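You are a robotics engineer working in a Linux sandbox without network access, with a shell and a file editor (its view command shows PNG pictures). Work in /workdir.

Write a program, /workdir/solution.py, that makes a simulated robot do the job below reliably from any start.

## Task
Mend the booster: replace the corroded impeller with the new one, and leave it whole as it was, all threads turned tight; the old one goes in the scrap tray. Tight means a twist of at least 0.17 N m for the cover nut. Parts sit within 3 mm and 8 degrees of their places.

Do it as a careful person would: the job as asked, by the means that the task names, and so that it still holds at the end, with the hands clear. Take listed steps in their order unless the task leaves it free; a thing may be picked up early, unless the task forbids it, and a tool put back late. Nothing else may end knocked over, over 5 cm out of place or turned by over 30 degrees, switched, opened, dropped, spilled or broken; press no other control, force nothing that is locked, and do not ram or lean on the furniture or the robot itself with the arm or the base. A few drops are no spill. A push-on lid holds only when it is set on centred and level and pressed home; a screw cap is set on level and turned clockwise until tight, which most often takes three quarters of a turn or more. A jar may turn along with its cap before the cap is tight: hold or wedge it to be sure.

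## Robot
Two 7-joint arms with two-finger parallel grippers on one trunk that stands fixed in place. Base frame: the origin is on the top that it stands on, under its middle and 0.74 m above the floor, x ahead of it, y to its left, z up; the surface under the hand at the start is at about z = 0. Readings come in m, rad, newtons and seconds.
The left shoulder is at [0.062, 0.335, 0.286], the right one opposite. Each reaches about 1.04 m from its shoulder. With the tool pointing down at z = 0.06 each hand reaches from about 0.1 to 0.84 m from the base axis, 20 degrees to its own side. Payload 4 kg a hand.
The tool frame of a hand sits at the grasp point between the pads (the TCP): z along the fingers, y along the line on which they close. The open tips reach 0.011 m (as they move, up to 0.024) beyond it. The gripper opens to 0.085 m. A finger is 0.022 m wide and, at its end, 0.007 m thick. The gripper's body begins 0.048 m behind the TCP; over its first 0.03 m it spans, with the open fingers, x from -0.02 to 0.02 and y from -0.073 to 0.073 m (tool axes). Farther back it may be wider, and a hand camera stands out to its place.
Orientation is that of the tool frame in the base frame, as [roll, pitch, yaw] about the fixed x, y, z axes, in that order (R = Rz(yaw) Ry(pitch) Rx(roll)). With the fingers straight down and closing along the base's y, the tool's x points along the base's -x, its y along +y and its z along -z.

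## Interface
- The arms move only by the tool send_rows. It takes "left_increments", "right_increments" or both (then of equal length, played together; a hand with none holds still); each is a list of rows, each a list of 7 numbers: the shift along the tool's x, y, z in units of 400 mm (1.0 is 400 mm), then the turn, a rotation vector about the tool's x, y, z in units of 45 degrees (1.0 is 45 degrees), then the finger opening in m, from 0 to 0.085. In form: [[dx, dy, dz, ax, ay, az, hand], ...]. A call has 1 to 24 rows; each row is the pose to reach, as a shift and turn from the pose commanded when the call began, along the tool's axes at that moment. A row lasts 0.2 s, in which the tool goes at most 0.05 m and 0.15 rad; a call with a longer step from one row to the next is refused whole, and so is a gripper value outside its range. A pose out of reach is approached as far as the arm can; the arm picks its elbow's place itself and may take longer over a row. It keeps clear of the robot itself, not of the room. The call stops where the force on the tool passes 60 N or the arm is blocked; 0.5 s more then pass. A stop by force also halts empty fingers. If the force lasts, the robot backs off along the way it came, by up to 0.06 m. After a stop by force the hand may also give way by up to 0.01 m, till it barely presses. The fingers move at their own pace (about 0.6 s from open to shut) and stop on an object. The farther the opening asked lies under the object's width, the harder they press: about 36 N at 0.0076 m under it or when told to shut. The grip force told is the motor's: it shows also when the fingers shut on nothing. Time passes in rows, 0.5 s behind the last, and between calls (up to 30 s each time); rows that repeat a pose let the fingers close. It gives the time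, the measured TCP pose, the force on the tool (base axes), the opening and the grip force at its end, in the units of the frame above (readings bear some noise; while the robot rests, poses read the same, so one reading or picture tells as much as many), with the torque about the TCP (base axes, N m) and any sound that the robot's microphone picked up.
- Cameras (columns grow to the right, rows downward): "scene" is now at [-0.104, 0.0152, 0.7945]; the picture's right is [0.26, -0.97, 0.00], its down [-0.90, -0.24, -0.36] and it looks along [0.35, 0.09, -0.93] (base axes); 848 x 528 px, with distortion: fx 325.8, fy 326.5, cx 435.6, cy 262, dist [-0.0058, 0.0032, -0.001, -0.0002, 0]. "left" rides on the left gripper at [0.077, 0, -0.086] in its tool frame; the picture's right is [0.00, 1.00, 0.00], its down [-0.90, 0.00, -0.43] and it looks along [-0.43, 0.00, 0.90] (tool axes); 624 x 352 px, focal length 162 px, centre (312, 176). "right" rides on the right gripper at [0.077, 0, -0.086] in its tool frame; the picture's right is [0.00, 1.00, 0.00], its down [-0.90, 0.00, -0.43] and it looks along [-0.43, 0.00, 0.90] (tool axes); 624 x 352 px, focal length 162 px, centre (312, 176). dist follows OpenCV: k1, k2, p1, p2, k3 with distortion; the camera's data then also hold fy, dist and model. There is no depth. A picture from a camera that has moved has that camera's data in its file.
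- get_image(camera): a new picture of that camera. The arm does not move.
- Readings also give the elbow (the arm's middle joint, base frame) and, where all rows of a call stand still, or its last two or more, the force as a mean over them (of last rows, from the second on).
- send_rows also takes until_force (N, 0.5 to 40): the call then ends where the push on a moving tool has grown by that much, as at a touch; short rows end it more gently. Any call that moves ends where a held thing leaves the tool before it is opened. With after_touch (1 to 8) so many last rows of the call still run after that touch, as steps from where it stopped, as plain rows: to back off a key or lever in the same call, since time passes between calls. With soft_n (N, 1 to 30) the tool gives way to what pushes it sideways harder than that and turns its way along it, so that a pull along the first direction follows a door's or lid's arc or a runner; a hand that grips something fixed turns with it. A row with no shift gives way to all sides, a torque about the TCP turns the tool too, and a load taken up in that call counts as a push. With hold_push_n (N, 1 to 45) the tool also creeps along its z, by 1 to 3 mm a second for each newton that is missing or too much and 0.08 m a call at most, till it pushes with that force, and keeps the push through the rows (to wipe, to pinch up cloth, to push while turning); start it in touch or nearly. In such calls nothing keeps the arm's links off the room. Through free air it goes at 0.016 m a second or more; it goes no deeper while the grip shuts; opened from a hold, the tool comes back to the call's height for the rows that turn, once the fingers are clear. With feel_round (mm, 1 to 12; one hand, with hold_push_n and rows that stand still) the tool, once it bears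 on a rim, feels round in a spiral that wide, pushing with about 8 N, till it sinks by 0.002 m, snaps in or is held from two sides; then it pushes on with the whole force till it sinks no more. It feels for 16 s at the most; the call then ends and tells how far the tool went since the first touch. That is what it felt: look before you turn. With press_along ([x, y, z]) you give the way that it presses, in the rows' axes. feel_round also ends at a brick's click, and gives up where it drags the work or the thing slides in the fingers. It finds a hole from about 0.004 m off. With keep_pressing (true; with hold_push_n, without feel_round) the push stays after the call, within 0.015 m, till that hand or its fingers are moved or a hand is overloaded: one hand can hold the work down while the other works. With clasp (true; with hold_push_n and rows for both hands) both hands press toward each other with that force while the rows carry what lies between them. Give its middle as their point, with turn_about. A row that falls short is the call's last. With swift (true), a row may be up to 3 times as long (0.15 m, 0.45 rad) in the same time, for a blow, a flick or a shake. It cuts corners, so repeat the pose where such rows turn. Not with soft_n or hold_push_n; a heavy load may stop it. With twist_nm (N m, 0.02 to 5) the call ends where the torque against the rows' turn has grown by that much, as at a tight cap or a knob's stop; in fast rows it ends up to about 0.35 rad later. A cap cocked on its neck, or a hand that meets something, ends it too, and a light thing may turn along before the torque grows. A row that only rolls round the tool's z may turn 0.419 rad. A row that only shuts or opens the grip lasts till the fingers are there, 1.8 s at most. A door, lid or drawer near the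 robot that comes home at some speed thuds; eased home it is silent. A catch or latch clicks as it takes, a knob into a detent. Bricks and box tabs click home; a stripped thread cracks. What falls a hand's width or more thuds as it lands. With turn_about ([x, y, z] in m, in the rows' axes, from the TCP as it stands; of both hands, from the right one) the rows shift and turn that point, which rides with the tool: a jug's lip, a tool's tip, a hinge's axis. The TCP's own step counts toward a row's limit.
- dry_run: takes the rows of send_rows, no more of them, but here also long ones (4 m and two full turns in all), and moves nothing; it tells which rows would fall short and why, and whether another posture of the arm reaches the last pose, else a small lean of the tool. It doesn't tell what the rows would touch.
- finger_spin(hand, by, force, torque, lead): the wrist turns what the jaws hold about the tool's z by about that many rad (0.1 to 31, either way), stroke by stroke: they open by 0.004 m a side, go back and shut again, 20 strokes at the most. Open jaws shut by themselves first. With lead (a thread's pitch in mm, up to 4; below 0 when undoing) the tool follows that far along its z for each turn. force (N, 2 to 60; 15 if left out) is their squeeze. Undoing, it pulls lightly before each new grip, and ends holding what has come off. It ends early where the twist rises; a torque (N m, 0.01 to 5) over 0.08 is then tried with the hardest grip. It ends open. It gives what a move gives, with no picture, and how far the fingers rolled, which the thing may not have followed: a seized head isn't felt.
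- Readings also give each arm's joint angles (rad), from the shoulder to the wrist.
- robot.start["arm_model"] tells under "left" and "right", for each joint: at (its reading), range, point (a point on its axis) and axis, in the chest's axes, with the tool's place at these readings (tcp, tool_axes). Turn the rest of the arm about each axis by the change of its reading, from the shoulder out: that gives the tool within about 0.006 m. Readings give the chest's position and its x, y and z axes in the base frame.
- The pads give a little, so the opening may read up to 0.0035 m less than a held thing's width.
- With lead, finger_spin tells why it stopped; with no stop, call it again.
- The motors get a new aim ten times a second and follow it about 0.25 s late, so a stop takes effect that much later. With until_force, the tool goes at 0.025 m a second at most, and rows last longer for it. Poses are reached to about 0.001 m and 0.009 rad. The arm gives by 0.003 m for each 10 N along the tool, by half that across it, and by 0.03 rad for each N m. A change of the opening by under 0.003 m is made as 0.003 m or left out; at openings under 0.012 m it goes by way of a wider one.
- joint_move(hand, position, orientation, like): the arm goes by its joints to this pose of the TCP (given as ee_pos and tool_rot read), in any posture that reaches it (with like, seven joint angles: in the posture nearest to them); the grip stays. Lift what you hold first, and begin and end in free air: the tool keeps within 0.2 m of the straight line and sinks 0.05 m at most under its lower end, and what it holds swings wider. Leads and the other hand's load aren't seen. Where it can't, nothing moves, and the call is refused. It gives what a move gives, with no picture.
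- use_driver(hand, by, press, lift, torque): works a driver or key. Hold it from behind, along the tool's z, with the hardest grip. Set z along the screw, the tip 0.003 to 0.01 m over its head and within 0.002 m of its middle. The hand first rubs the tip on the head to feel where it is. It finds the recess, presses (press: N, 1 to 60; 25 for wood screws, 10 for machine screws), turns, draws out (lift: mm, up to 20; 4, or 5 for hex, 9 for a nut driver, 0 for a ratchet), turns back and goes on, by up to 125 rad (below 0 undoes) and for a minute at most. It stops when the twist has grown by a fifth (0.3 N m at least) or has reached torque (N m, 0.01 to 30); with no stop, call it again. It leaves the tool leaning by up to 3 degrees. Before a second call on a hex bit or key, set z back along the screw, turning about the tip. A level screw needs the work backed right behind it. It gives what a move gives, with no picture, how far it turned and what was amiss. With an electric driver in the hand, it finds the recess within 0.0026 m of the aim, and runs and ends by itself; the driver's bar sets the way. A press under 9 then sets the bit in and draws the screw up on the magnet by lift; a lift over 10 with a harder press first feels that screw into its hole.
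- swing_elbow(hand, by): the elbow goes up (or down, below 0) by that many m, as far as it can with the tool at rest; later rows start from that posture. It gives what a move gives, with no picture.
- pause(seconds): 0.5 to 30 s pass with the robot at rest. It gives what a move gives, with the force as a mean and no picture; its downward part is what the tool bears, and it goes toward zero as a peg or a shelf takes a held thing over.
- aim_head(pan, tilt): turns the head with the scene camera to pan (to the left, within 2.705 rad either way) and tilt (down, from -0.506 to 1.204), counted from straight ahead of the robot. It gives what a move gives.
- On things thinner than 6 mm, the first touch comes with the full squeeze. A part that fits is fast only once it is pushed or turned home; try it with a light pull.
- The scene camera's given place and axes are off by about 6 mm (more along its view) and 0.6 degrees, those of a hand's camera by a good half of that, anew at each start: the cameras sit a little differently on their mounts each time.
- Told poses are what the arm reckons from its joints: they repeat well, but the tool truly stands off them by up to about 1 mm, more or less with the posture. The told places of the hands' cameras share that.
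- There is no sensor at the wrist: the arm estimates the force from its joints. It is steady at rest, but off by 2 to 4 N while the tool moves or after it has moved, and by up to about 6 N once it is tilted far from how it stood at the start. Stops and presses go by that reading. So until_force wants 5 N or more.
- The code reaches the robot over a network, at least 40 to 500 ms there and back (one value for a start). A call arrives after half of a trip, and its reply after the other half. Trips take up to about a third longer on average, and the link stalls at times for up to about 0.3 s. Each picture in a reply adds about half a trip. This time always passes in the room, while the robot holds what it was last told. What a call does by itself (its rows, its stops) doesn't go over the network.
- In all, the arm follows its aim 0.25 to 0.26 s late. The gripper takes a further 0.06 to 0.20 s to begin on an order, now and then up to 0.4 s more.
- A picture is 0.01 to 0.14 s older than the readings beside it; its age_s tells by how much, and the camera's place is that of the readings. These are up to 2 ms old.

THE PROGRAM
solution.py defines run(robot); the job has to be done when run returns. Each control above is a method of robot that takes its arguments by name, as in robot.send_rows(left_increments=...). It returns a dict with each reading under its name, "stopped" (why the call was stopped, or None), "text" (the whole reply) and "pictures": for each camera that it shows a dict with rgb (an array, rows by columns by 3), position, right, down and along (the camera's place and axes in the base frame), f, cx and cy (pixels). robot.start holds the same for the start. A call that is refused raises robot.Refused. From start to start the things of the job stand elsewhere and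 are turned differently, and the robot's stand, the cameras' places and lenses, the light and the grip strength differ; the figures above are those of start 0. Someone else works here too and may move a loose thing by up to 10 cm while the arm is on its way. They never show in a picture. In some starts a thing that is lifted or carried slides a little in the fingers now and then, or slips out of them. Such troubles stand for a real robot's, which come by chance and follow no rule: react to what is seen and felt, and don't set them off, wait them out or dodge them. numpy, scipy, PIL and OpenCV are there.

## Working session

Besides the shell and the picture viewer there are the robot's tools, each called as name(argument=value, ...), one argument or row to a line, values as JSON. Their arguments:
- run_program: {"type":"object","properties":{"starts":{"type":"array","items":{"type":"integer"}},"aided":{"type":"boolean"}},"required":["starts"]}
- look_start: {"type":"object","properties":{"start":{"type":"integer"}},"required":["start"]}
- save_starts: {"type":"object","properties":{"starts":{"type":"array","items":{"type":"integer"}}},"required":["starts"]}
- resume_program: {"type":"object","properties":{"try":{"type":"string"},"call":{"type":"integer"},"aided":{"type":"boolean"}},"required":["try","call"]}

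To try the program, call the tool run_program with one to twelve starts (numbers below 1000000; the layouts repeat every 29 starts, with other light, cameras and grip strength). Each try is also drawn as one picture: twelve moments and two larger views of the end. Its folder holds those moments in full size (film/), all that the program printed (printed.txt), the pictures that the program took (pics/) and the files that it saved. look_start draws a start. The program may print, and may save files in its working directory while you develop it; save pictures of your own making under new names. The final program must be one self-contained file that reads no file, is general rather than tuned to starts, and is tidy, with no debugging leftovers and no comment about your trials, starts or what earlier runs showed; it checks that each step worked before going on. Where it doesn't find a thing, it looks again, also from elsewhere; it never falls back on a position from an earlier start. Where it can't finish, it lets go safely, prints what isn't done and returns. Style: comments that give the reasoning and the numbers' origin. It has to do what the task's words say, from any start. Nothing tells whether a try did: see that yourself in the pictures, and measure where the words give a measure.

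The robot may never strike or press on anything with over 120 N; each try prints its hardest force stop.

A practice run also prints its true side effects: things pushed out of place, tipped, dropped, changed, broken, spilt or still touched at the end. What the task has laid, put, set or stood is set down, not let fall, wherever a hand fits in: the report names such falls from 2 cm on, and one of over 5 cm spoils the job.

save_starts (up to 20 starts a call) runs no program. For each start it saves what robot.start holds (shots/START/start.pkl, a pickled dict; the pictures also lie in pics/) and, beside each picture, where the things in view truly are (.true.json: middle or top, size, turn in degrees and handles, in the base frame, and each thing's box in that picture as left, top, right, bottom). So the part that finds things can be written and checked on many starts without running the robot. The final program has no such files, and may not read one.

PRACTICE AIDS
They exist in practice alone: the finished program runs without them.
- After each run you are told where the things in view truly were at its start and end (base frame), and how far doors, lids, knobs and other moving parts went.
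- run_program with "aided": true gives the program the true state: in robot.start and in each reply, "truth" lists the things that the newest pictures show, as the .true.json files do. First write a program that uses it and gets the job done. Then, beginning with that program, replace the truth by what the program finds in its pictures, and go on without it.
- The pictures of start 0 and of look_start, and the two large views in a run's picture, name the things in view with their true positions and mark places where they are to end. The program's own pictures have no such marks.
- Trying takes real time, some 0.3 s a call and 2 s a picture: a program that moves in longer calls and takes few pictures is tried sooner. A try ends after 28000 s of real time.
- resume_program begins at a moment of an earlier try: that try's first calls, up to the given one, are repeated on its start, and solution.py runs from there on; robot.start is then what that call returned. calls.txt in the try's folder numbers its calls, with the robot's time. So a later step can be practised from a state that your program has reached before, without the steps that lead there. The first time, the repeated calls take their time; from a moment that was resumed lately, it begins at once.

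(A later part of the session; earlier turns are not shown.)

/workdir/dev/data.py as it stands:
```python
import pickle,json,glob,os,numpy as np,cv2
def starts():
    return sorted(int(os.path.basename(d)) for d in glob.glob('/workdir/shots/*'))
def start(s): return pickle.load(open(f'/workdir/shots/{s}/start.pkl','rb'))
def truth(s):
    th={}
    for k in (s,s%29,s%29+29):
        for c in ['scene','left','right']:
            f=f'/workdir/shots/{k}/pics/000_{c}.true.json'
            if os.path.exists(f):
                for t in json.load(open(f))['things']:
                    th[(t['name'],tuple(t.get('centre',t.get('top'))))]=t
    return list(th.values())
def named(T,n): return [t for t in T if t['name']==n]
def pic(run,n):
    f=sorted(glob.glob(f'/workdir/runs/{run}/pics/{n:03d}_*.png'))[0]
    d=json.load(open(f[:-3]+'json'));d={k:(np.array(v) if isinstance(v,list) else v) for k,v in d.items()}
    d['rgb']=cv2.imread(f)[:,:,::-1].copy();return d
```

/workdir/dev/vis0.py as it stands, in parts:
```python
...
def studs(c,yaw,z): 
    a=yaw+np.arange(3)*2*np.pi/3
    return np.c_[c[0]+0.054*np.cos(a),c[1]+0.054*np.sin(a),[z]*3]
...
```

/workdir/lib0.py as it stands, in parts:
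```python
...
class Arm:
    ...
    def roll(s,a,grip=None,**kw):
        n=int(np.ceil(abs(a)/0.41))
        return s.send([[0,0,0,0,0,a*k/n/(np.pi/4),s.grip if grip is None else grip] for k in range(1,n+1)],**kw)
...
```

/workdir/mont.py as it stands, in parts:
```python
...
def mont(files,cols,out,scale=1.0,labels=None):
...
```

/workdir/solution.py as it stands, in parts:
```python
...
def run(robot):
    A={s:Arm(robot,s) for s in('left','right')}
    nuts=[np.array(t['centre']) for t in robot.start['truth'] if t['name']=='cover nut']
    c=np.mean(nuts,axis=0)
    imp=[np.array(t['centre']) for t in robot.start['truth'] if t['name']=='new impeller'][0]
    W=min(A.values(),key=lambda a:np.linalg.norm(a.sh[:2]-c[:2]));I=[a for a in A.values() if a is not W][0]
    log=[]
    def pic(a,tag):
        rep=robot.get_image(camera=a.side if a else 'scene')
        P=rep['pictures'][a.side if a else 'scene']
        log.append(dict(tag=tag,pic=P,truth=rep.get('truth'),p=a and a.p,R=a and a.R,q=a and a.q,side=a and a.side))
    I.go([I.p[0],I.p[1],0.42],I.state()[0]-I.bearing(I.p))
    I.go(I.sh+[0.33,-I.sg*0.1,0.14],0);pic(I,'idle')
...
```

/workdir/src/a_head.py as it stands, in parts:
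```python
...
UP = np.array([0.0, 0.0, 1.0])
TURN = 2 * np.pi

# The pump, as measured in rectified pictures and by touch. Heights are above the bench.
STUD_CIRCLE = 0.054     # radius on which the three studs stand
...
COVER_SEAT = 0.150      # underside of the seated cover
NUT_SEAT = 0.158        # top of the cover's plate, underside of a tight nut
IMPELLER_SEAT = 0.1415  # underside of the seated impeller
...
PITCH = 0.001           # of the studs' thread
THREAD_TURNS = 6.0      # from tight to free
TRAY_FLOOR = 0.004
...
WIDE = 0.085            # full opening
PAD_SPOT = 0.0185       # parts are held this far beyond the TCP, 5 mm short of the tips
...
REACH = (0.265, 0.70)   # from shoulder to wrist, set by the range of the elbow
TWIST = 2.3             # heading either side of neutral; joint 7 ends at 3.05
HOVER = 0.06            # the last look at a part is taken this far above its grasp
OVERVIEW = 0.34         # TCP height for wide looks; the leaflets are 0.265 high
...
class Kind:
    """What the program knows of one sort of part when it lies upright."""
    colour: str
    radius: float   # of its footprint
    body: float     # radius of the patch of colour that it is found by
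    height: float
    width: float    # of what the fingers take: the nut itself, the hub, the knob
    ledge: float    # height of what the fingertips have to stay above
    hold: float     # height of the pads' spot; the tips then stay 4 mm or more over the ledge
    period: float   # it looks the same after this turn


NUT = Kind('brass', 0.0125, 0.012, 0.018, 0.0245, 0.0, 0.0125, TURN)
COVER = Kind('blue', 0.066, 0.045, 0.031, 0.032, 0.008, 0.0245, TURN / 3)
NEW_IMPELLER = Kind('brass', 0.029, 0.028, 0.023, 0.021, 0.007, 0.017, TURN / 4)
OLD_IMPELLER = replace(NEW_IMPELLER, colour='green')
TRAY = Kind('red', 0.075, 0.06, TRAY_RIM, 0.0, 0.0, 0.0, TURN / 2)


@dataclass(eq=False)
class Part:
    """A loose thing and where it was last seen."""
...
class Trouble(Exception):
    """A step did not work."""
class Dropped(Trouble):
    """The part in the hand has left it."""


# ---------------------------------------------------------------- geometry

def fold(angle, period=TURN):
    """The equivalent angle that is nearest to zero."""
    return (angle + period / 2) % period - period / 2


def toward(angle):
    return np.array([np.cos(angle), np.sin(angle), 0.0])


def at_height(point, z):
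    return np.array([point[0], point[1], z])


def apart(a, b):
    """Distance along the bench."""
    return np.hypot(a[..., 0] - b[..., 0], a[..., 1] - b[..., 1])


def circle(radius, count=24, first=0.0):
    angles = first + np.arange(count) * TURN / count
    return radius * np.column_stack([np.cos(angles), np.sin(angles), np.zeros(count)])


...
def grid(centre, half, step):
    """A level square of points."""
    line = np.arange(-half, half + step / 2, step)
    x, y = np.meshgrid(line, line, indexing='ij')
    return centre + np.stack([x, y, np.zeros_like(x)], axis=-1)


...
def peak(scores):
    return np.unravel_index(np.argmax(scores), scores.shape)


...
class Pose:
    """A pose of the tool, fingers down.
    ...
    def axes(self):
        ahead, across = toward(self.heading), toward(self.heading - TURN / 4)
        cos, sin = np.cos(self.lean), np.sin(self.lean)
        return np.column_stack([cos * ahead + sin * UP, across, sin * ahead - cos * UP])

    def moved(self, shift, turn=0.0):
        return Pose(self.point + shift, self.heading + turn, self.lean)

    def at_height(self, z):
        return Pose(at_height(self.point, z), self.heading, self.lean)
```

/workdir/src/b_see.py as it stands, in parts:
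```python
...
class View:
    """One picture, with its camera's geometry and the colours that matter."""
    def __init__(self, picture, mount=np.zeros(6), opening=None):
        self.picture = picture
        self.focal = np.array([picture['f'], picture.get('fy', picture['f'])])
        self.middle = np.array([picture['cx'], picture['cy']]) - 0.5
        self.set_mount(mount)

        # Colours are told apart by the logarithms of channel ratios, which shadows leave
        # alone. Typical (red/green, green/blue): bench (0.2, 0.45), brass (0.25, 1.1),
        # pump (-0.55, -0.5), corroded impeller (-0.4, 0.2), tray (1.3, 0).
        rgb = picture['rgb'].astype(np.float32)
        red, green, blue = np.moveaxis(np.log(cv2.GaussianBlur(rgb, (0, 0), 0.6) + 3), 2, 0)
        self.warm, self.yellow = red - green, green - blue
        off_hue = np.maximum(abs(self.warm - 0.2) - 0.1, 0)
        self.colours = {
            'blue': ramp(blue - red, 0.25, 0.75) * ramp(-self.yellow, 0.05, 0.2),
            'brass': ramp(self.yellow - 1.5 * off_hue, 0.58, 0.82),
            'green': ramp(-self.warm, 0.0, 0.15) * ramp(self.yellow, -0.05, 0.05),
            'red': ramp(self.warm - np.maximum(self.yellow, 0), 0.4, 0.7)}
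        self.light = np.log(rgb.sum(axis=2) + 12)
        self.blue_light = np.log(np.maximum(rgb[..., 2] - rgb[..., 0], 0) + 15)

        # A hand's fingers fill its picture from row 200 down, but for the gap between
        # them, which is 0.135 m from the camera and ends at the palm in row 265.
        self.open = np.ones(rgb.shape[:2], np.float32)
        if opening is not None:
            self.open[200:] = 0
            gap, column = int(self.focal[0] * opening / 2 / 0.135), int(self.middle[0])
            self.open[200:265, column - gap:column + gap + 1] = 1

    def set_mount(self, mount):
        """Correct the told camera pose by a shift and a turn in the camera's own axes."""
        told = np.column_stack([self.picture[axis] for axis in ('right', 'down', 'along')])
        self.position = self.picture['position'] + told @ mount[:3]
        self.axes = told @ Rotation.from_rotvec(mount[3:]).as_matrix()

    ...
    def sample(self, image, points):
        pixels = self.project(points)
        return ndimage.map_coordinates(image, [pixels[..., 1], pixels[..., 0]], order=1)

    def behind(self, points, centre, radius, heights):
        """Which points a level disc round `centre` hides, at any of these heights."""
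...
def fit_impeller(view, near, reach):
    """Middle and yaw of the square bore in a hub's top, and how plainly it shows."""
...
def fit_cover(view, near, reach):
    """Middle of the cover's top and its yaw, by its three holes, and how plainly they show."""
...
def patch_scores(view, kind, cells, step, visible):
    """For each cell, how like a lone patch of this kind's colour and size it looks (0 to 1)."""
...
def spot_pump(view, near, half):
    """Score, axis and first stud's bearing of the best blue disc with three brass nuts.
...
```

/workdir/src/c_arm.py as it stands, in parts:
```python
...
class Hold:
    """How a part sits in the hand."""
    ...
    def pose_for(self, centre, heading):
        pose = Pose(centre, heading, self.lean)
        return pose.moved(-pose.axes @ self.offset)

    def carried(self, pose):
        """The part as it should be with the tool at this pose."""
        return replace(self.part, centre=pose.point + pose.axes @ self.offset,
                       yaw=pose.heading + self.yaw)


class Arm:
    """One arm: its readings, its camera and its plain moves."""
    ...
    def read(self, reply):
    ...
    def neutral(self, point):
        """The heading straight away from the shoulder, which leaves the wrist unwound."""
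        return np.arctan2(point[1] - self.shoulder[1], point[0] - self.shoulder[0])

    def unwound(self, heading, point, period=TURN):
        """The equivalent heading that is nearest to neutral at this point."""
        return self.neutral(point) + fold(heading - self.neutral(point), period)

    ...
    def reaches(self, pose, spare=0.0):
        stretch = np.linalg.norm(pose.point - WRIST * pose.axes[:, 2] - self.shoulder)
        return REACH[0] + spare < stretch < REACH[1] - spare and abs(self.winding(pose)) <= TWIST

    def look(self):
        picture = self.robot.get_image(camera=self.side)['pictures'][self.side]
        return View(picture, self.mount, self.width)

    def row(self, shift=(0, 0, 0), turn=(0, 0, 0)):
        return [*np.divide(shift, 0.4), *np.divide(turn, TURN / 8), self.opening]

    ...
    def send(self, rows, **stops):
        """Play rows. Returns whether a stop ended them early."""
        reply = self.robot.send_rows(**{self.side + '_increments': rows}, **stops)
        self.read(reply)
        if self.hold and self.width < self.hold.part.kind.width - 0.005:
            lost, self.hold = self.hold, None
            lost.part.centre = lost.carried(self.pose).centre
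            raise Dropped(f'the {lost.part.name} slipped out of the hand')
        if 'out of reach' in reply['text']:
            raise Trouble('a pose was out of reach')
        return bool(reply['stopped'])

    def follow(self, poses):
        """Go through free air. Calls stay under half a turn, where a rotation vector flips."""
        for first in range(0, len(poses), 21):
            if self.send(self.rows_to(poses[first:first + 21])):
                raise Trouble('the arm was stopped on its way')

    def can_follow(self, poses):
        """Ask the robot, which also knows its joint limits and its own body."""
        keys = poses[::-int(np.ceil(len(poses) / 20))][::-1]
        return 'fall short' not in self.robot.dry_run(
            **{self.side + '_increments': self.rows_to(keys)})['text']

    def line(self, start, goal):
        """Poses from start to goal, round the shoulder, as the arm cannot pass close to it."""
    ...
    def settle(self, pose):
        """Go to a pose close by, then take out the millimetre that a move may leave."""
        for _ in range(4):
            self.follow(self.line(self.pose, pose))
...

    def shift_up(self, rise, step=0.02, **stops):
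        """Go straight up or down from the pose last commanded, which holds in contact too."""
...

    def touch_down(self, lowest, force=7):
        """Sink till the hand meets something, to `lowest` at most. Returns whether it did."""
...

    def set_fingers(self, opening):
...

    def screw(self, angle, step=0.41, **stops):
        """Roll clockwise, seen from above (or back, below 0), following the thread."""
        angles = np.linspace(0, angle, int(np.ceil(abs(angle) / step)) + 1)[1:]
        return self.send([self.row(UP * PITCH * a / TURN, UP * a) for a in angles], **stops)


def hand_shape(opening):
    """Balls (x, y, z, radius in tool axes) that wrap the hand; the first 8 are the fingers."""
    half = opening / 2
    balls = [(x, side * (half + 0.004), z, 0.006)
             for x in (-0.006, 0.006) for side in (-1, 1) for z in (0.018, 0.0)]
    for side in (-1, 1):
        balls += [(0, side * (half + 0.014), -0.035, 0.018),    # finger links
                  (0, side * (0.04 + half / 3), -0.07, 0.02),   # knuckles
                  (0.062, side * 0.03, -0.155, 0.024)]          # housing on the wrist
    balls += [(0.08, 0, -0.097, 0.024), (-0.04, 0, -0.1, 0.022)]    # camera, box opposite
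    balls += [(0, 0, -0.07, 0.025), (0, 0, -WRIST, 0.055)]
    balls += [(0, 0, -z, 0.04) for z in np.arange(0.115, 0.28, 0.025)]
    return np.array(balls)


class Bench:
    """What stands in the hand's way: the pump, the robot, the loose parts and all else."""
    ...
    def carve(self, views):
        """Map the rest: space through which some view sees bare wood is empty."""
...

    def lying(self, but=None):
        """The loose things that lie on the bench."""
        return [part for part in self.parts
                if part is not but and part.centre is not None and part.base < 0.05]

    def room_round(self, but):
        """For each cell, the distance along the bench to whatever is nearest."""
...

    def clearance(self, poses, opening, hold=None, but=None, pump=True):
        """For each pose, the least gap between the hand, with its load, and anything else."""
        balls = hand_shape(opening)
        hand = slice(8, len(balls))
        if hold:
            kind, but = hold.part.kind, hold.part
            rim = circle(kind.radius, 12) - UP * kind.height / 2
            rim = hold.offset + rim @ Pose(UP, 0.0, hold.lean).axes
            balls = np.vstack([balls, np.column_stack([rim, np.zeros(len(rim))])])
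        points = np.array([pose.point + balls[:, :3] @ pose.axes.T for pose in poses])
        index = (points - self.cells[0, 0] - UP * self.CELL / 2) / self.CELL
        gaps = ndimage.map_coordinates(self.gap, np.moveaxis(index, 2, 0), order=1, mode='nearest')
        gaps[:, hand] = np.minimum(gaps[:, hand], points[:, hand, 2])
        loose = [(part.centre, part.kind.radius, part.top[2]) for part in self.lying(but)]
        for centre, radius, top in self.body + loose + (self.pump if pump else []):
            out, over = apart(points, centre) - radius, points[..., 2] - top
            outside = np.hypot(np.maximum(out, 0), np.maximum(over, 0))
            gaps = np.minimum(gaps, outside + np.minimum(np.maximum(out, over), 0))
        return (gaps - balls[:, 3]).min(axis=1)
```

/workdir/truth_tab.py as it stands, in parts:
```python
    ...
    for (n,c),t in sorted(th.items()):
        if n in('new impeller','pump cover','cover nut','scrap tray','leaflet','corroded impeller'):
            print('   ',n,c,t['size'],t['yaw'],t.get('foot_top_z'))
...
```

```bash
cd /workdir/src && python3 - <<'EOF'
s=open('c_arm.py').read()
s=s.replace('''        return REACH[0] + spare < stretch < REACH[1] - spare and abs(self.winding(pose)) <= TWIST
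''','''        return REACH[0] + spare < stretch < REACH[1] - spare
''')
a=s.index('    def screw(self');b=s.index('def hand_shape')
s=s[:a]+'''    def roll(self, angle, opening, pitch=0.0, **stops):
        """Set the fingers, then roll clockwise as seen from above, along a thread if given."""
        self.opening = opening
        angles = np.linspace(0, angle, int(np.ceil(abs(angle) / 0.41)) + 1)
        return self.send([self.row(UP * pitch * a / TURN, UP * a) for a in angles], **stops)


'''+s[b:]
s=s.replace('''            raise Dropped(f'the {lost.part.name} slipped out of the hand')''','''            raise Dropped(lost.part)''')
s=s.replace("def lying(self, but=None):","def lying(self, but=()):").replace("if part is not but and part.centre","if part not in but and part.centre")
s=s.replace("hold=None, but=None, pump=True","hold=None, but=(), pump=True").replace("kind, but = hold.part.kind, hold.part","kind, but = hold.part.kind, (*but, hold.part)")
open('c_arm.py','w').write(s)
s=open('a_head.py').read()
s=s.replace('''    """The part in the hand has left it."""
''','''    """The part in the hand has left it."""

    def __init__(self, part):
        super().__init__(f'the {part.name} slipped out of the hand')
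        self.part = part
''')
s=s.replace("TRAY = Kind('red', 0.075,","TRAY = Kind('red', 0.085,")
s=s.replace('''    period: float   # it looks the same after this turn
''','''    period: float   # it looks the same after this turn

    @property
    def loose(self):
        """An opening that passes over it with 7 mm to spare on either side."""
        return self.width + 0.014

    @property
    def firm(self):
        """An opening that gives the hardest grip, which takes 7.6 mm under the width."""
        return self.width - 0.009
''')
open('a_head.py','w').write(s)
EOF
cat > d_job.py <<'EOF'
# ---------------------------------------------------------------- the job

def grasp_pose(part, heading, lean=0.0):
    """Where the tool takes a part; leaning, it goes higher to keep the tips off the ledge."""
    kind, pose = part.kind, Pose(part.centre, heading, lean)
    tips = 0.0053 * np.cos(lean) + 0.011 * abs(np.sin(lean))
    spot = at_height(part.centre, part.base + max(kind.hold, kind.ledge + 0.0025 + tips))
    return replace(pose, point=spot - PAD_SPOT * pose.axes[:, 2])


class Job:
    """The steps of the job. Each starts with an empty hand and may be tried again."""

    def __init__(self, robot):
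        self.robot = robot
        self.arms = [Arm(robot, side) for side in ('left', 'right')]
        self.arm = self.bench = None
        self.nuts = [Part(f'{which} nut', NUT) for which in ('first', 'second', 'third')]
        self.cover = Part('cover', COVER)
        self.old = Part('corroded impeller', OLD_IMPELLER)
        self.new = Part('new impeller', NEW_IMPELLER)
        self.tray = Part('scrap tray', TRAY)
        self.parts = [*self.nuts, self.cover, self.old, self.new, self.tray]
        self.seats = {}     # for each part of the pump, a copy as it sits in its place
        self.misses = []    # spots that looked like a missing part and were none

    # -------- finding the pump and getting to know the bench

    def stand_by(self, arm):
        """Park an arm high and out on its own side."""
        point = arm.shoulder + (0.33, arm.sign * 0.1, 0.14)
        high = arm.pose.at_height(point[2])
        arm.follow(arm.line(arm.pose, high) + arm.line(high, Pose(point, arm.neutral(point))))

    def views_of_room(self):
        """The start's pictures, then more from the head and the hands for as long as asked."""
        for picture in self.robot.start['pictures'].values():
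            yield View(picture)
        for arm in self.arms:
            self.stand_by(arm)
        for pan in (0.0, 0.9, -0.9):
            self.robot.aim_head(pan=pan, tilt=1.1)
            yield View(self.robot.get_image(camera='scene')['pictures']['scene'])
        for arm in self.arms:
            for bearing in (1.0, 0.2, -0.6):
                point = at_height(arm.shoulder + 0.42 * toward(arm.sign * bearing), 0.42)
                arm.follow(arm.line(arm.pose, Pose(point, arm.neutral(point))))
                yield arm.look()
            self.stand_by(arm)

    def find_pump(self):
        """Find the pump, give it to the nearer arm, and see it again from straight above."""
        for view in self.views_of_room():
            score, axis, _ = spot_pump(view, 0.3 * toward(0), 0.9)
            if score < 0.6:
                continue
            self.arm, idle = sorted(self.arms, key=lambda arm: apart(arm.shoulder, axis))
            self.stand_by(idle)
            arm = self.arm
            heading = arm.neutral(axis) + np.clip(arm.winding(arm.pose), -TWIST, TWIST)
            arm.follow(arm.line(arm.pose, Pose(at_height(axis, OVERVIEW), heading)))
            view = arm.look()
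            score, axis, yaw = spot_pump(view, axis, 0.08)
            if score > 0.6:
                return view, axis, yaw
        raise Trouble('the pump is nowhere in sight')

    def survey(self):
        """Measure the pump, calibrate the hand camera, map the bench, find the loose things."""
        overview, axis, yaw = self.find_pump()
        arm, views = self.arm, []
        for winding in np.linspace(1, -1, 4) * np.copysign(TWIST, arm.winding(arm.pose)):
            # At this height the fingertips pass 15 mm over the cover's knob.
            arm.follow(arm.line(arm.pose, Pose(at_height(axis, 0.22), arm.neutral(axis) + winding)))
            views.append(arm.look())
        arm.follow(arm.line(arm.pose, arm.pose.at_height(OVERVIEW)))
        self.axis, yaw, arm.mount, misfit = calibrate(views, axis, yaw)
        if misfit > 0.5:
            raise Trouble('the nuts could not be measured')
        overview.set_mount(arm.mount)

        def blue_toward(bearing):
            ends = [at_height(self.axis, 0.14) + 0.072 * toward(bearing + s) for s in (-0.35, 0.35)]
            return sum(view.sample(view.colours['blue'], np.array(ends)).sum() for view in views)

        # The pipes point away from one of the studs.
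        self.pipes = max(yaw + TURN / 2 + np.arange(3) * TURN / 3, key=blue_toward)
        self.bench = Bench(self.axis, self.pipes, [a.shoulder for a in self.arms], self.parts)
        # The cover's first ear is the one opposite the camera at the most natural heading.
        yaw = arm.unwound(yaw + TURN / 2, self.axis, TURN / 3) + TURN / 2
        for nut, stud in zip(self.nuts, circle(STUD_CIRCLE, 3, yaw)):
            self.note_seat(nut, self.axis + stud, NUT_SEAT, 0.0)
        self.note_seat(self.cover, self.axis, COVER_SEAT, yaw)
        self.note_seat(self.old, self.axis, IMPELLER_SEAT, self.pipes)

        self.views = [overview, *views]
        for pose in self.lookouts(self.axis, 0.17):
            arm.follow(arm.line(arm.pose, pose))
            self.views.append(arm.look())
        for part in (self.tray, self.new):
            part.centre = self.best_spot(part, self.views)
        self.bench.carve(self.views)
        for part in (self.tray, self.new):
            if part.centre is None:
                self.search(part)

    def note_seat(self, part, point, base, yaw):
        part.centre, part.yaw = at_height(point, base + part.kind.height / 2), yaw
        self.seats[part] = replace(part)

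    def seated(self, part):
        return part in self.seats and np.array_equal(part.centre, self.seats[part].centre)

    def lookouts(self, centre, radius):
        """High poses round a point that the arm reaches well clear of the head's post."""
        points = at_height(centre, OVERVIEW) + circle(radius, 6 if radius else 1)
        poses = [Pose(point, self.arm.neutral(point)) for point in points]
        poses = [pose for pose in poses if self.arm.reaches(pose, 0.01) and pose.point[0] > 0.1
                 and apart(pose.point, self.arm.shoulder) > 0.12]
        return sorted(poses, key=lambda pose: pose.heading)

    # -------- finding loose parts

    def patches(self, view, part, cells, step):
        """Where on the bench this view may show the part, other known things left out."""
        visible = view.sample(view.open, cells)
        visible[view.behind(cells, self.axis, 0.068, (0.03, 0.08, 0.13, 0.176))] = 0
        for other in self.bench.lying([part]):
            if other.kind.colour == part.kind.colour:
                visible[apart(cells, other.centre) < other.kind.radius + 0.004] = 0
        return patch_scores(view, part.kind, cells, step, visible)

    def best_spot(self, part, views):
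        """The spot on which two views agree best; printed pictures shift from view to view."""
        step = 0.004
        cells = grid(at_height(self.axis, part.kind.height / 2), 0.6, step)
        scores = np.sort([self.patches(view, part, cells, step) for view in views], axis=0)[-2]
        for miss in self.misses:
            scores[apart(cells, miss) < 0.02] = 0
        return cells[peak(scores)] if scores.max() > 0.45 else None

    def search(self, part):
        """Look for a part from above, round where it was last, then ever farther out."""
        last = self.axis if part.centre is None else part.centre
        part.centre, views = None, []
        for pose in (self.lookouts(last, 0) + self.lookouts(last, 0.1)
                     + self.lookouts(self.axis, 0.2) + self.lookouts(self.axis, 0.35)):
            self.travel(pose, WIDE)
            views.append(self.arm.look())
            if len(views) > 1:
                part.centre = self.best_spot(part, views)
            if part.centre is not None:
                self.views += views
                self.bench.carve(self.views)
                return
        raise Trouble(f'the {part.name} is nowhere in sight')

    def spot_again(self, part, view):
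        """Update a part's place from one close view. Somebody may have moved it by 0.1 m."""
        step = 0.002
        cells = grid(part.centre, 0.13 + 1.2 * part.kind.radius, step)
        scores = self.patches(view, part, cells, step)
        best = peak(scores - apart(cells, part.centre))
        if scores[best] < 0.45:
            return False
        # The score is flat on top, so take the middle of its plateau.
        plateau = (scores > 0.9 * scores[best]) & (apart(cells, cells[best]) < part.kind.body)
        part.centre = cells[plateau].mean(axis=0)
        return True

    # -------- carrying

    def route(self, goal, opening):
        """Up, across and down, no higher than it takes to pass 2 cm clear of everything."""
        arm, start = self.arm, self.arm.pose
        lowest = max(start.point[2], goal.point[2])
        for z in np.arange(lowest, max(lowest, OVERVIEW) + 0.05, 0.02):
            over_start, over_goal = start.at_height(z), goal.at_height(z)
            across = arm.line(over_start, over_goal)
            if (all(arm.reaches(pose) for pose in across)
                    and self.bench.clearance(across, opening, arm.hold).min() > 0.02):
                break
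        # The arm cuts corners unless it dwells at them.
        return (arm.line(start, over_start) + [over_start] + across + [over_goal]
                + arm.line(over_goal, goal))

    def travel(self, goal, opening=None):
        if opening is not None:
            self.arm.opening = opening
        self.arm.follow(self.route(goal, self.arm.opening))

    def choose(self, poses, costs, opening, but=()):
        """The cheapest of these poses, counting tight room as a cost, that the arm can take."""
        arm = self.arm
        usable = [k for k, pose in enumerate(poses)
                  if arm.reaches(pose) and abs(arm.winding(pose)) <= TWIST]
        gaps = self.bench.clearance([poses[k] for k in usable], opening, but=but) if usable else []
        ranked = sorted((costs[k] - min(gap, 0.025), k)
                        for k, gap in zip(usable, gaps) if gap > 0.002)
        for _, k in ranked[:25]:
            above = poses[k].moved(UP * HOVER)
            if arm.can_follow(self.route(above, opening) + arm.line(above, poses[k])):
                return poses[k]
        return None

    def plan_grasp(self, part):
        """Upright if the arm can; near its own foot it reaches the bench only leaning."""
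        arm, poses, costs = self.arm, [], []
        if part.kind is COVER:
            # With one ear opposite the camera all three holes show past the fingers.
            headings = [arm.unwound(part.yaw + TURN / 2 + k * TURN / 3, part.centre)
                        for k in range(3)]
        else:
            headings = arm.neutral(part.centre) + np.linspace(-2.25, 2.25, 19)
        for lean in (0.0, 0.2, -0.2, 0.35, -0.35, 0.5, -0.5, 0.65, -0.65):
            for k, heading in enumerate(headings):
                poses.append(grasp_pose(part, heading, lean))
                costs.append(0.002 * abs(arm.winding(poses[-1])) + 0.02 * abs(lean)
                             + 0.012 * (lean != 0) + 0.015 * (part.kind is COVER and k > 0)
                             + 0.01 * (not arm.reaches(poses[-1], 0.012)))
        grasp = self.choose(poses, costs, part.kind.loose + 0.01, but=[part])
        if grasp is None:
            raise Trouble(f'the hand cannot get at the {part.name}')
        return grasp

    def pick(self, part):
        """Take a part from the bench, looking at it again from just above."""
        arm = self.arm
        for _ in range(6):
            if part.centre is None:
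                self.search(part)
            grasp, planned = self.plan_grasp(part), replace(part)
            self.travel(grasp.moved(UP * HOVER), part.kind.loose + 0.01)
            view = arm.look()
            if not self.spot_again(part, view):
                self.misses.append(part.centre)
                self.search(part)
                continue
            seen = measure(view, part, 0.008)
            if seen:
                part.centre, part.yaw = seen.centre, seen.yaw
            turned = part.yaw - planned.yaw if part.kind is COVER else 0.0
            if apart(part.centre, planned.centre) > 0.012 or abs(turned) > 0.15:
                continue
            if not seen and grasp.lean == 0:
                raise Trouble(f'the {part.name} does not lie upright')
            self.misses.clear()
            return self.grip(part, grasp.heading + turned, grasp.lean)
        raise Trouble(f'the {part.name} was not where it had been seen')

    def grip(self, part, heading, lean=0.0):
        """Come down on a part, shut the fingers, and note how it sits in them."""
        arm, grasp = self.arm, grasp_pose(part, heading, lean)
        arm.settle(grasp.moved(UP * 0.03))
        if arm.touch_down(grasp.point[2], force=10):
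            raise Trouble(f'the fingers met something above the {part.name}')
        arm.set_fingers(part.kind.firm)
        if abs(arm.width - part.kind.width) > 0.003:
            raise Trouble(f'the fingers did not close on the {part.name}')
        # The pads have centred it on the closing line; the picture tells the rest.
        across = arm.axes[:, 1]
        expected = replace(part, centre=part.centre
                           - across * (across @ (part.centre - arm.pose.point)))
        seen = measure(arm.look(), expected, 0.003) if lean == 0 else None
        self.take(part, seen or expected, lean)

    def take(self, part, seen, lean=0.0):
        pose = self.arm.pose
        self.arm.hold = Hold(part, self.arm.axes.T @ (seen.centre - pose.point),
                             seen.yaw - pose.heading, lean)

    def check_hold(self):
        """A part that has slid in the fingers is mostly tilted too, and has to be regripped."""
        expected = self.arm.hold.carried(self.arm.pose)
        seen = measure(self.arm.look(), expected, 0.004)
        if (not seen or apart(seen.centre, expected.centre) > 0.0008
                or expected.kind is not NUT and abs(seen.yaw - expected.yaw) > 0.05):
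            raise Trouble(f'the {expected.name} slid in the fingers')

    def release(self):
        """Let go of a part that rests on something, and rise clear of it."""
        arm, hold = self.arm, self.arm.hold
        now, arm.hold = hold.carried(arm.pose), None
        hold.part.centre, hold.part.yaw = now.centre, now.yaw
        arm.set_fingers(hold.part.kind.loose)
        arm.shift_up(HOVER)

    def set_down(self, pose):
        """Lower the part to this pose by touch and let go, unless it meets something early."""
        arm = self.arm
        self.travel(pose.moved(UP * 0.04))
        touched = arm.touch_down(pose.point[2] - 0.008, force=6)
        # A part that has slid hangs up to some 8 mm lower than it is thought to.
        if touched and arm.pose.point[2] < pose.point[2] + 0.012:
            self.release()
            return True
        arm.shift_up(0.04)
        return False

    def put_aside(self):
        """Set the part in the hand on bare bench near the pump, with room to take it again."""
        arm, bench, hold = self.arm, self.bench, self.arm.hold
        part, taken = hold.part, []
        for _ in range(4):
            room = bench.room_round([part]) - part.kind.radius
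            cost = 0.05 * apart(bench.cells, self.axis) - 0.5 * np.minimum(room, 0.04)
            for spot in taken:
                room[apart(bench.cells, spot) < 0.06] = 0
            spots = [(cost[i, j], at_height(bench.cells[i, j], part.kind.height / 2))
                     for i, j in np.argwhere(room > 0.01)]
            spots = [(cost, spot) for cost, spot in sorted(spots, key=lambda entry: entry[0])
                     if spot[0] > 0.08 and 0.285 < apart(spot, arm.shoulder) < 0.62][:200]
            poses = [hold.pose_for(spot, arm.neutral(spot) + winding)
                     for _, spot in spots for winding in np.linspace(-2, 2, 5)]
            costs = [cost + 0.002 * abs(winding - arm.winding(arm.pose) / 2)
                     for cost, _ in spots for winding in np.linspace(-2, 2, 5)]
            pose = self.choose(poses, costs, part.kind.loose + 0.01, but=[part])
            if pose is None:
                break
            if self.set_down(pose):
                part.centre = at_height(part.centre, part.kind.height / 2)
                return
            taken.append(pose.point)
        raise Trouble(f'there is no room to put the {part.name} down')

    def bring(self, part, heading=None):
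        """Carry a part from the bench to just above its seat, turned to fit it."""
        arm, seat = self.arm, self.seats[part]
        self.pick(part)
        if arm.hold.lean != 0:
            self.put_aside()
            self.pick(part)
        if heading is None:
            # The cover goes back the way round that it was, if the wrist allows.
            heading = arm.unwound(seat.yaw - arm.hold.yaw, self.axis)
            if part is not self.cover or abs(heading - arm.neutral(self.axis)) > 1.8:
                heading = arm.unwound(heading, self.axis, part.kind.period)
        self.travel(arm.hold.pose_for(seat.centre + UP * 0.05, heading))
        self.check_hold()
        return heading

    # -------- the nuts

    def stroke(self, nut):
        """The widest range of headings through which the hand can turn this nut."""
        seat = self.seats[nut]
        headings = self.arm.neutral(seat.centre) + np.linspace(-2.25, 2.25, 46)
        gaps = self.bench.clearance([grasp_pose(seat, heading) for heading in headings],
                                    NUT.loose, pump=False)
        runs, count = ndimage.label(gaps > 0.008)
        if count == 0:
            raise Trouble(f'there is no room to turn the {nut.name}')
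        free = headings[runs == np.argmax(np.bincount(runs)[1:]) + 1]
        return free[0], free[-1]

    def comes_free(self):
        """Pull 4 mm: a loose nut comes along, one on its thread holds the hand back by half."""
        arm, before = self.arm, self.arm.pose.point[2]
        arm.shift_up(0.004)
        if arm.pose.point[2] - before > 0.003:
            return True
        arm.shift_up(-0.004)
        return False

    def unscrew(self, nut):
        """Turn a nut off its stud and put it aside."""
        if not self.seated(nut):
            return
        arm, (first, last) = self.arm, self.stroke(nut)
        grasp = grasp_pose(nut, first)
        self.travel(grasp.moved(UP * 0.035), NUT.loose)
        arm.settle(grasp.moved(UP * 0.02))
        if arm.touch_down(grasp.point[2], force=10):
            raise Trouble(f'the fingers met something above the {nut.name}')
        arm.settle(grasp)
        # Equal strokes, such that the thread ends well within the last one.
        total = (THREAD_TURNS + 0.35) * TURN
        count = int(np.ceil(total / (last - first)))
        for done in range(1, 2 * count):
            arm.roll(-total / count, NUT.firm, PITCH)
            if abs(arm.width - NUT.width) > 0.003:
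                raise Trouble(f'the fingers did not close on the {nut.name}')
            if done >= count and self.comes_free():
                self.take(nut, replace(nut, centre=nut.centre + arm.pose.point - grasp.point))
                return self.put_aside()
            arm.roll(total / count, NUT.loose)
        raise Trouble(f'the {nut.name} does not come off')

    def start_nut(self, nut, first, last):
        """Stand a nut on its stud and turn it till the thread holds it."""
        arm, seat = self.arm, self.seats[nut]
        self.bring(nut, last)
        start = seat.centre + UP * THREAD_TURNS * PITCH
        for shift in [np.zeros(3), *circle(0.002, 3)]:
            pose = arm.hold.pose_for(start + shift, last)
            arm.settle(pose.moved(UP * 0.008))
            if not arm.touch_down(pose.point[2] - 0.004, force=6):
                continue
            arm.shift_up(-0.0015)   # presses with about 5 N
            arm.roll(last - first, NUT.firm, PITCH)
            arm.shift_up(0.0015)
            if not self.comes_free():
                arm.hold, nut.centre = None, seat.centre
                return
            arm.shift_up(0.008)
        raise Trouble(f'the {nut.name} does not take the thread')

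    def is_tight(self):
        """Twist the nut a little and open the fingers, to see what twist the wrist sheds.

        The arm gives by 0.03 rad for each N m, which is a second measure beside the noisy
        reading. How much the pads pass on depends on how they meet the nut's twelve lobes,
        so the steps cover more than one lobe. The job asks for 0.17 N m.
        """
        arm = self.arm
        for _ in range(9):
            arm.roll(0.07, NUT.firm, PITCH)
            twist, heading = arm.twist, arm.pose.heading
            arm.set_fingers(NUT.loose)
            if min(twist - arm.twist, (heading - arm.pose.heading) / 0.03) > 0.22:
                return True
        return False

    def screw_on(self, nut):
        """Start a nut, run it down stroke by stroke, and prove that it is tight."""
        arm, seat, (first, last) = self.arm, self.seats[nut], self.stroke(nut)
        if self.seated(nut):
            turns = THREAD_TURNS
            self.travel(grasp_pose(seat, last).moved(UP * 0.035), NUT.loose)
        else:
            self.start_nut(nut, first, last)
            turns = (last - first) / TURN

        def regrip_at(heading):
            arm.roll(arm.pose.heading - heading, NUT.loose)
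            rise = max(THREAD_TURNS - turns, 0) * PITCH
            arm.settle(grasp_pose(seat, heading).moved(UP * rise))

        while turns < 2 * THREAD_TURNS:
            regrip_at(last)
            # The reading scatters by some 0.15 N m, so a lower stop would end free strokes.
            stopped = arm.roll(last - first, NUT.firm, PITCH, twist_nm=0.35)
            turns += (last - arm.pose.heading) / TURN
            if stopped or turns > THREAD_TURNS:
                regrip_at((first + last) / 2 + 0.3)
                if self.is_tight():
                    arm.shift_up(0.035)
                    return
        raise Trouble(f'the {nut.name} does not get tight')

    # -------- the cover and the impellers

    def lift_cover(self):
        if self.seated(self.cover):
            heading = self.arm.unwound(self.cover.yaw + TURN / 2, self.axis)
            self.travel(grasp_pose(self.cover, heading).moved(UP * 0.035), COVER.loose)
            self.grip(self.cover, heading)
            self.arm.shift_up(0.03, step=0.005)
            self.put_aside()

    def look_at_tray(self):
        """The tray is loose too, so see it again before anything goes into it."""
        for _ in range(3):
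            point, before = at_height(self.tray.centre, 0.22), self.tray.centre
            poses = [Pose(point - 0.03 * toward(heading), heading)
                     for heading in self.arm.neutral(point) + np.linspace(-2, 2, 9)]
            pose = self.choose(poses, [0.002 * abs(self.arm.winding(p)) for p in poses],
                               self.arm.opening)
            if pose is None:
                break
            self.travel(pose)
            if not self.spot_again(self.tray, self.arm.look()):
                self.tray.centre = None
                raise Trouble('the scrap tray is not where it was')
            if apart(self.tray.centre, before) < 0.03:
                return
        raise Trouble('the scrap tray cannot be seen from above')

    def scrap_old(self):
        """Draw the corroded impeller off the shaft and lay it in the tray."""
        arm, old = self.arm, self.old
        if self.tray.centre is None:
            self.search(self.tray)
        if self.seated(old):
            heading = arm.unwound(old.yaw, self.axis, TURN / 4)
            self.travel(grasp_pose(old, heading).moved(UP * 0.035), old.kind.loose)
            seen = measure(arm.look(), old, 0.003)
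            if not seen:
                raise Trouble('the corroded impeller is not to be seen in the pump')
            # Its bore shows how the shaft stands. Square to the pump is the finer measure.
            yaw = old.yaw if abs(seen.yaw - old.yaw) < 0.06 else seen.yaw
            self.seats[self.new] = replace(self.new, centre=old.centre, yaw=yaw)
            self.grip(old, heading)
            arm.shift_up(0.03, step=0.005)
        else:
            self.pick(old)
        self.look_at_tray()
        spot = at_height(self.tray.centre, TRAY_FLOOR + old.kind.height / 2)
        poses = [arm.hold.pose_for(spot, arm.neutral(spot) + winding)
                 for winding in np.linspace(-2.2, 2.2, 15)]
        pose = self.choose(poses, [0.002 * abs(arm.winding(p)) for p in poses], old.kind.loose,
                           but=[old, self.tray])
        if pose is None or not self.set_down(pose):
            raise Trouble('the corroded impeller could not be laid in the tray')

    def fit(self, part):
        """Lower the new impeller onto the shaft, or the cover onto the studs.

        Both go in from about 1.2 mm and 2 degrees off. If they miss they stop 12 mm or
        more too high, and the hand tries a little turned or to one side.
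        """
        arm, seat = self.arm, self.seats[part]
        heading = self.bring(part)
        twist = 0.03 if part is self.cover else 0.06
        tries = [(np.zeros(3), turn) for turn in (0, twist, -twist)]
        tries += [(shift, 0) for shift in circle(0.0015, 6)]
        for shift, turn in tries:
            pose = arm.hold.pose_for(seat.centre + shift, heading + turn)
            arm.settle(pose.moved(UP * 0.021))
            arm.touch_down(pose.point[2] - 0.004, force=8)
            if arm.pose.point[2] < pose.point[2] + 0.003:
                self.release()
                part.centre = seat.centre
                return
            arm.shift_up(0.006)
            self.check_hold()
        raise Trouble(f'the {part.name} does not go home')

    # -------- the whole

    def back_off(self):
        """After a mishap: get the hand free and empty, without letting anything fall."""
        arm = self.arm
        if arm is None or self.bench is None:
            return
        if arm.hold:
            self.put_aside()
        else:
            arm.set_fingers(max(arm.opening, arm.width + 0.012))
            arm.shift_up(HOVER)

    def steps(self):
        yield 'find the pump, the new impeller and the tray', self.survey
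        for nut in self.nuts:
            yield f'take the {nut.name} off', lambda nut=nut: self.unscrew(nut)
        yield 'take the cover off', self.lift_cover
        yield 'lay the corroded impeller in the tray', self.scrap_old
        for part in (self.new, self.cover):
            yield f'fit the {part.name}', lambda part=part: self.fit(part)
        for nut in self.nuts:
            yield f'screw the {nut.name} tight', lambda nut=nut: self.screw_on(nut)

    def attempt(self, step):
        """Try a step till it works. Returns None, or the last trouble if it never does."""
        trouble = None
        for _ in range(7):
            try:
                if trouble:
                    self.back_off()
                if isinstance(trouble, Dropped):
                    self.search(trouble.part)
                return step()
            except (Trouble, self.robot.Refused) as error:
                trouble = error
        return trouble


def run(robot):
    job = Job(robot)
    steps = list(job.steps())
    for number, (_, step) in enumerate(steps):
        trouble = job.attempt(step)
        if trouble:
            print(f'Stopped, as {trouble}. Not done:', '; '.join(n for n, _ in steps[number:]))
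            job.attempt(job.back_off)
            break
    else:
        print('The booster is mended.')
    if job.arm:
        job.attempt(lambda: job.stand_by(job.arm))
EOF
cat > ../dev/harness.py <<'EOF'


# ======================= DEV HARNESS
import pickle as _pk, traceback as _tb, time as _time
_L=[];_ST={'truth':None,'clock':0,'n':0,'pics':[],'depth':0}
np.set_printoptions(precision=4,suppress=True,linewidth=200)
def _log(*a):
    with open('log.txt','a') as f: f.write('%4d %6.1f '%(_ST['n'],_ST['clock'])+' '*_ST['depth']+' '.join(str(x) for x in a)+'\n')
def _fmt(x):
    if isinstance(x,Part): return '<%s %s %.1f>'%(x.name,None if x.centre is None else np.round(x.centre,4),np.degrees(x.yaw))
    if isinstance(x,Pose): return '(%s h%.2f l%.2f)'%(np.round(x.point,3),x.heading,x.lean)
    if isinstance(x,(float,np.floating)): return '%.3f'%x
    if isinstance(x,(list,View)): return '..'
    if isinstance(x,tuple): return '('+','.join(_fmt(y) for y in x)+')'
    return str(x)
_NAMES={'cover':'pump cover'}
def _true(part):
    n='cover nut' if part.kind is NUT else _NAMES.get(part.name,part.name)
    T=[t for t in (_ST['truth'] or []) if t['name']==n]
    if not T or part.centre is None: return 'no truth'
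    t=min(T,key=lambda t:np.linalg.norm(np.array(t['centre'])-part.centre));c=np.array(t['centre'])
    if part.kind is COVER: c=c+0.0107*toward(np.radians(t['yaw']+90))
    return 'TRUE d=%s yaw %s tilt %s'%(np.round((part.centre-c)*1e3,1),t['yaw'],t.get('tilt'))
def _wrap(cls,name,after=None):
    f=getattr(cls,name)
    def g(self,*a,**k):
        _log('>',name,*[_fmt(x) for x in a]);_ST['depth']+=1
        try: r=f(self,*a,**k)
        except (Trouble,_ST['Refused']) as e:
            if not getattr(e,'_seen',0):
                e._seen=1;_log('!!',name,type(e).__name__,e);print('!!',_ST['n'],name,e)
            raise
        finally: _ST['depth']-=1
        if r is not None or after: _log('<',name,_fmt(r),after(self,*a) if after else '')
        return r
    setattr(cls,name,g)
for _n in 'survey search pick grip check_hold put_aside set_down unscrew start_nut is_tight screw_on lift_cover scrap_old fit back_off plan_grasp stroke comes_free best_spot stand_up inspect final_check'.split():
    if hasattr(Job,_n): _wrap(Job,_n)
_wrap(Job,'spot_again',lambda s,p,v:_fmt(p)+_true(p))
_m=measure
def measure(view,part,reach):
    top,yaw,c=FITS[part.kind](view,part.top,reach);r=_m(view,part,reach)
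    _log('measure',part.name,'c=%.2f'%c,'d',np.round((top-part.top)[:2]*1e3,2),'dyaw %.1f'%np.degrees(fold(yaw-part.yaw,part.kind.period)),_fmt(r),_true(r or part));return r
_c=calibrate
def calibrate(*a):
    r=_c(*a);_log('calibrate',r);return r
class _Proxy:
    def __init__(s,r): s._r=r;s.start=r.start;s.Refused=r.Refused
    def __getattr__(s,name):
        f=getattr(s._r,name)
        def g(**k):
            _ST['n']+=1
            r=f(**k)
            if name=='get_image':
                _ST['truth']=r.get('truth');_log('pic',k['camera'])
                _ST['pics'].append((_ST['n'],r.get('truth')))
            elif name=='dry_run':
                if 'fall short' in r['text']: _log('dry',r['text'][:200].replace('\n',' '))
            elif name=='send_rows':
                side=[x for x in k if x.endswith('increments')][0].split('_')[0];_ST['clock']=r['clock'];t=r['text']
                extra=[l[:220] for l in t.split('\n') if not l.startswith(('left','right','chest','head','clock')) and l.strip()]
                rot=Rotation.from_euler('xyz',r[side+'_tool_rot']).as_matrix()
                _log('go',side[0],len(k[side+'_increments']),np.array(r[side+'_ee_pos']),'h%.3f'%np.arctan2(rot[0,1],-rot[1,1]),'F',r[side+'_contact_force'],'Tz',r[side+'_wrist_torque'][2],'w',r[side+'_grip_width'],r[side+'_grasp_force'],'q7',r[side+'_joint angles'][6],'el',r[side+'_elbow'][2],{a:b for a,b in k.items() if not a.endswith('increments')} or '',*extra)
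            return r
        return g
_run=run
def run(robot):
    _ST['Refused']=robot.Refused
    try: _run(_Proxy(robot))
    except Exception:
        _log(_tb.format_exc());print(_tb.format_exc()[-600:])
    _pk.dump(_ST['pics'],open('truths.pkl','wb'));print('clock',_ST['clock'])
EOF
cat > ../build.sh <<'EOF'
#!/bin/bash
cd /workdir; cat src/[a-z]_*.py > dev/sol.py
if [ "$1" = final ]; then cp dev/sol.py solution.py; else cat dev/sol.py dev/harness.py > solution.py; fi
python3 -c "import ast;ast.parse(open('solution.py').read())" && wc -l dev/sol.py
EOF
chmod +x ../build.sh; ../build.sh; cd ../dev; cat > t6.py <<'EOF'
from data import *;from sol import *
import sys,time;sys.path.append('..');from mont import mont
np.set_printoptions(precision=4,suppress=True,linewidth=150)
V=[View(pic('003_start3',n)) for n in(6,9,11,14)]
ax,yaw,m,mis=calibrate(V,np.array([0.25,-0.03,0]),np.radians(57));print(ax,yaw,m,mis)
def V(r,n): return View(pic(r,n),m)
t=time.time()
print(fit_cover(V('008_start3',147),np.array([0.25,-0.03,0.181+pic('008_start3',147)['position'][2]-pic('008_start3',145)['position'][2]]),0.004),time.time()-t)
for n in (238,249,261,276,283):
    P=pic('010_start3',n);z=P['position'][2]-pic('008_start3',145)['position'][2];print(n,z,fit_cover(V('010_start3',n),np.array([0.25,-0.03,0.181+z]),0.004))
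for n in(17,20,23): print(fit_impeller(V('003_start3',n),np.array([0.27,-0.272,0.023]),0.008))
ims=[]
for s in (0,5,21):
    D=pickle.load(open(f'../runs/013_start{s}/survey.pkl','rb'));c=D['c']*[1,1,0]
    ax,yaw,m,mis=calibrate([View(l['pic']) for l in D['log'] if l['tag']=='low'],c,np.radians(57))
    W=[View(l['pic'],m,0.085) for l in D['log'] if l['tag'] in('low','high','imphigh')]
    class R: start=D['start']
    J=Job(R);J.axis=ax;J.bench=Bench(ax,0,[a.shoulder for a in J.arms],J.parts)
    t=time.time()
    for p in(J.tray,J.new): p.centre=J.best_spot(p,W);print(p.centre)
    print(D['imp'],time.time()-t);J.bench.carve(W);print(time.time()-t)
    for im in (J.bench.room_round([])/0.15,(J.bench.gap<0).sum(2)/30):
        ims.append(cv2.resize(cv2.applyColorMap((np.clip(im,0,1)*255).astype(np.uint8)[::-1,::-1],cv2.COLORMAP_TURBO),None,fx=3,fy=3,interpolation=0))
mont(ims[::2]+ims[1::2],3,'../v/m1.png')
EOF
python3 t6.py
```

```text
1204 dev/sol.py
[ 0.249  -0.0303  0.    ] 1.046177123355767 [ 0.0007 -0.0007  0.0045  0.0009 -0.0001 -0.0002] 0.06252517898055032
(array([ 0.2487, -0.0298,  0.2133]), np.float64(1.045634630677498), np.float64(0.5308264493942261)) 0.17559194564819336
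238 -0.0040999999999999925 (array([ 0.25  , -0.0299,  0.1769]), np.float64(1.0534206710793925), np.float64(0.34322965145111084))
249 -0.0041999999999999815 (array([ 0.2498, -0.03  ,  0.1768]), np.float64(1.0444284677110498), np.float64(0.3774961233139038))
261 -0.0010000000000000009 (array([ 0.2514, -0.0302,  0.18  ]), np.float64(1.0418922394905856), 0.0)
276 0.0 (array([ 0.248, -0.03 ,  0.181]), np.float64(1.0427888163864656), np.float64(0.4020218253135681))
283 0.0 (array([ 0.2487, -0.0304,  0.181 ]), np.float64(1.0357554436964278), np.float64(0.3945840895175934))
(array([ 0.2673, -0.2743,  0.023 ]), np.float64(0.34799226826143115), np.float32(1.740439))
(array([ 0.2681, -0.2742,  0.023 ]), np.float64(0.36528045639330886), np.float32(2.0012994))
(array([ 0.2681, -0.2751,  0.023 ]), np.float64(0.36058310189299553), np.float32(2.3116033))
[0.2079 0.1362 0.014 ]
[ 0.0599 -0.1038  0.0115]
[ 0.057 -0.104  0.012] 1.4896390438079834
2.482126235961914
[0.1582 0.1358 0.014 ]
[ 0.1102 -0.2362  0.0115]
[ 0.11  -0.239  0.012] 1.463191032409668
2.2700071334838867
[0.2626 0.7809 0.014 ]
[0.2106 0.3689 0.0115]
[0.214 0.366 0.012] 1.4322049617767334
2.1891613006591797
```

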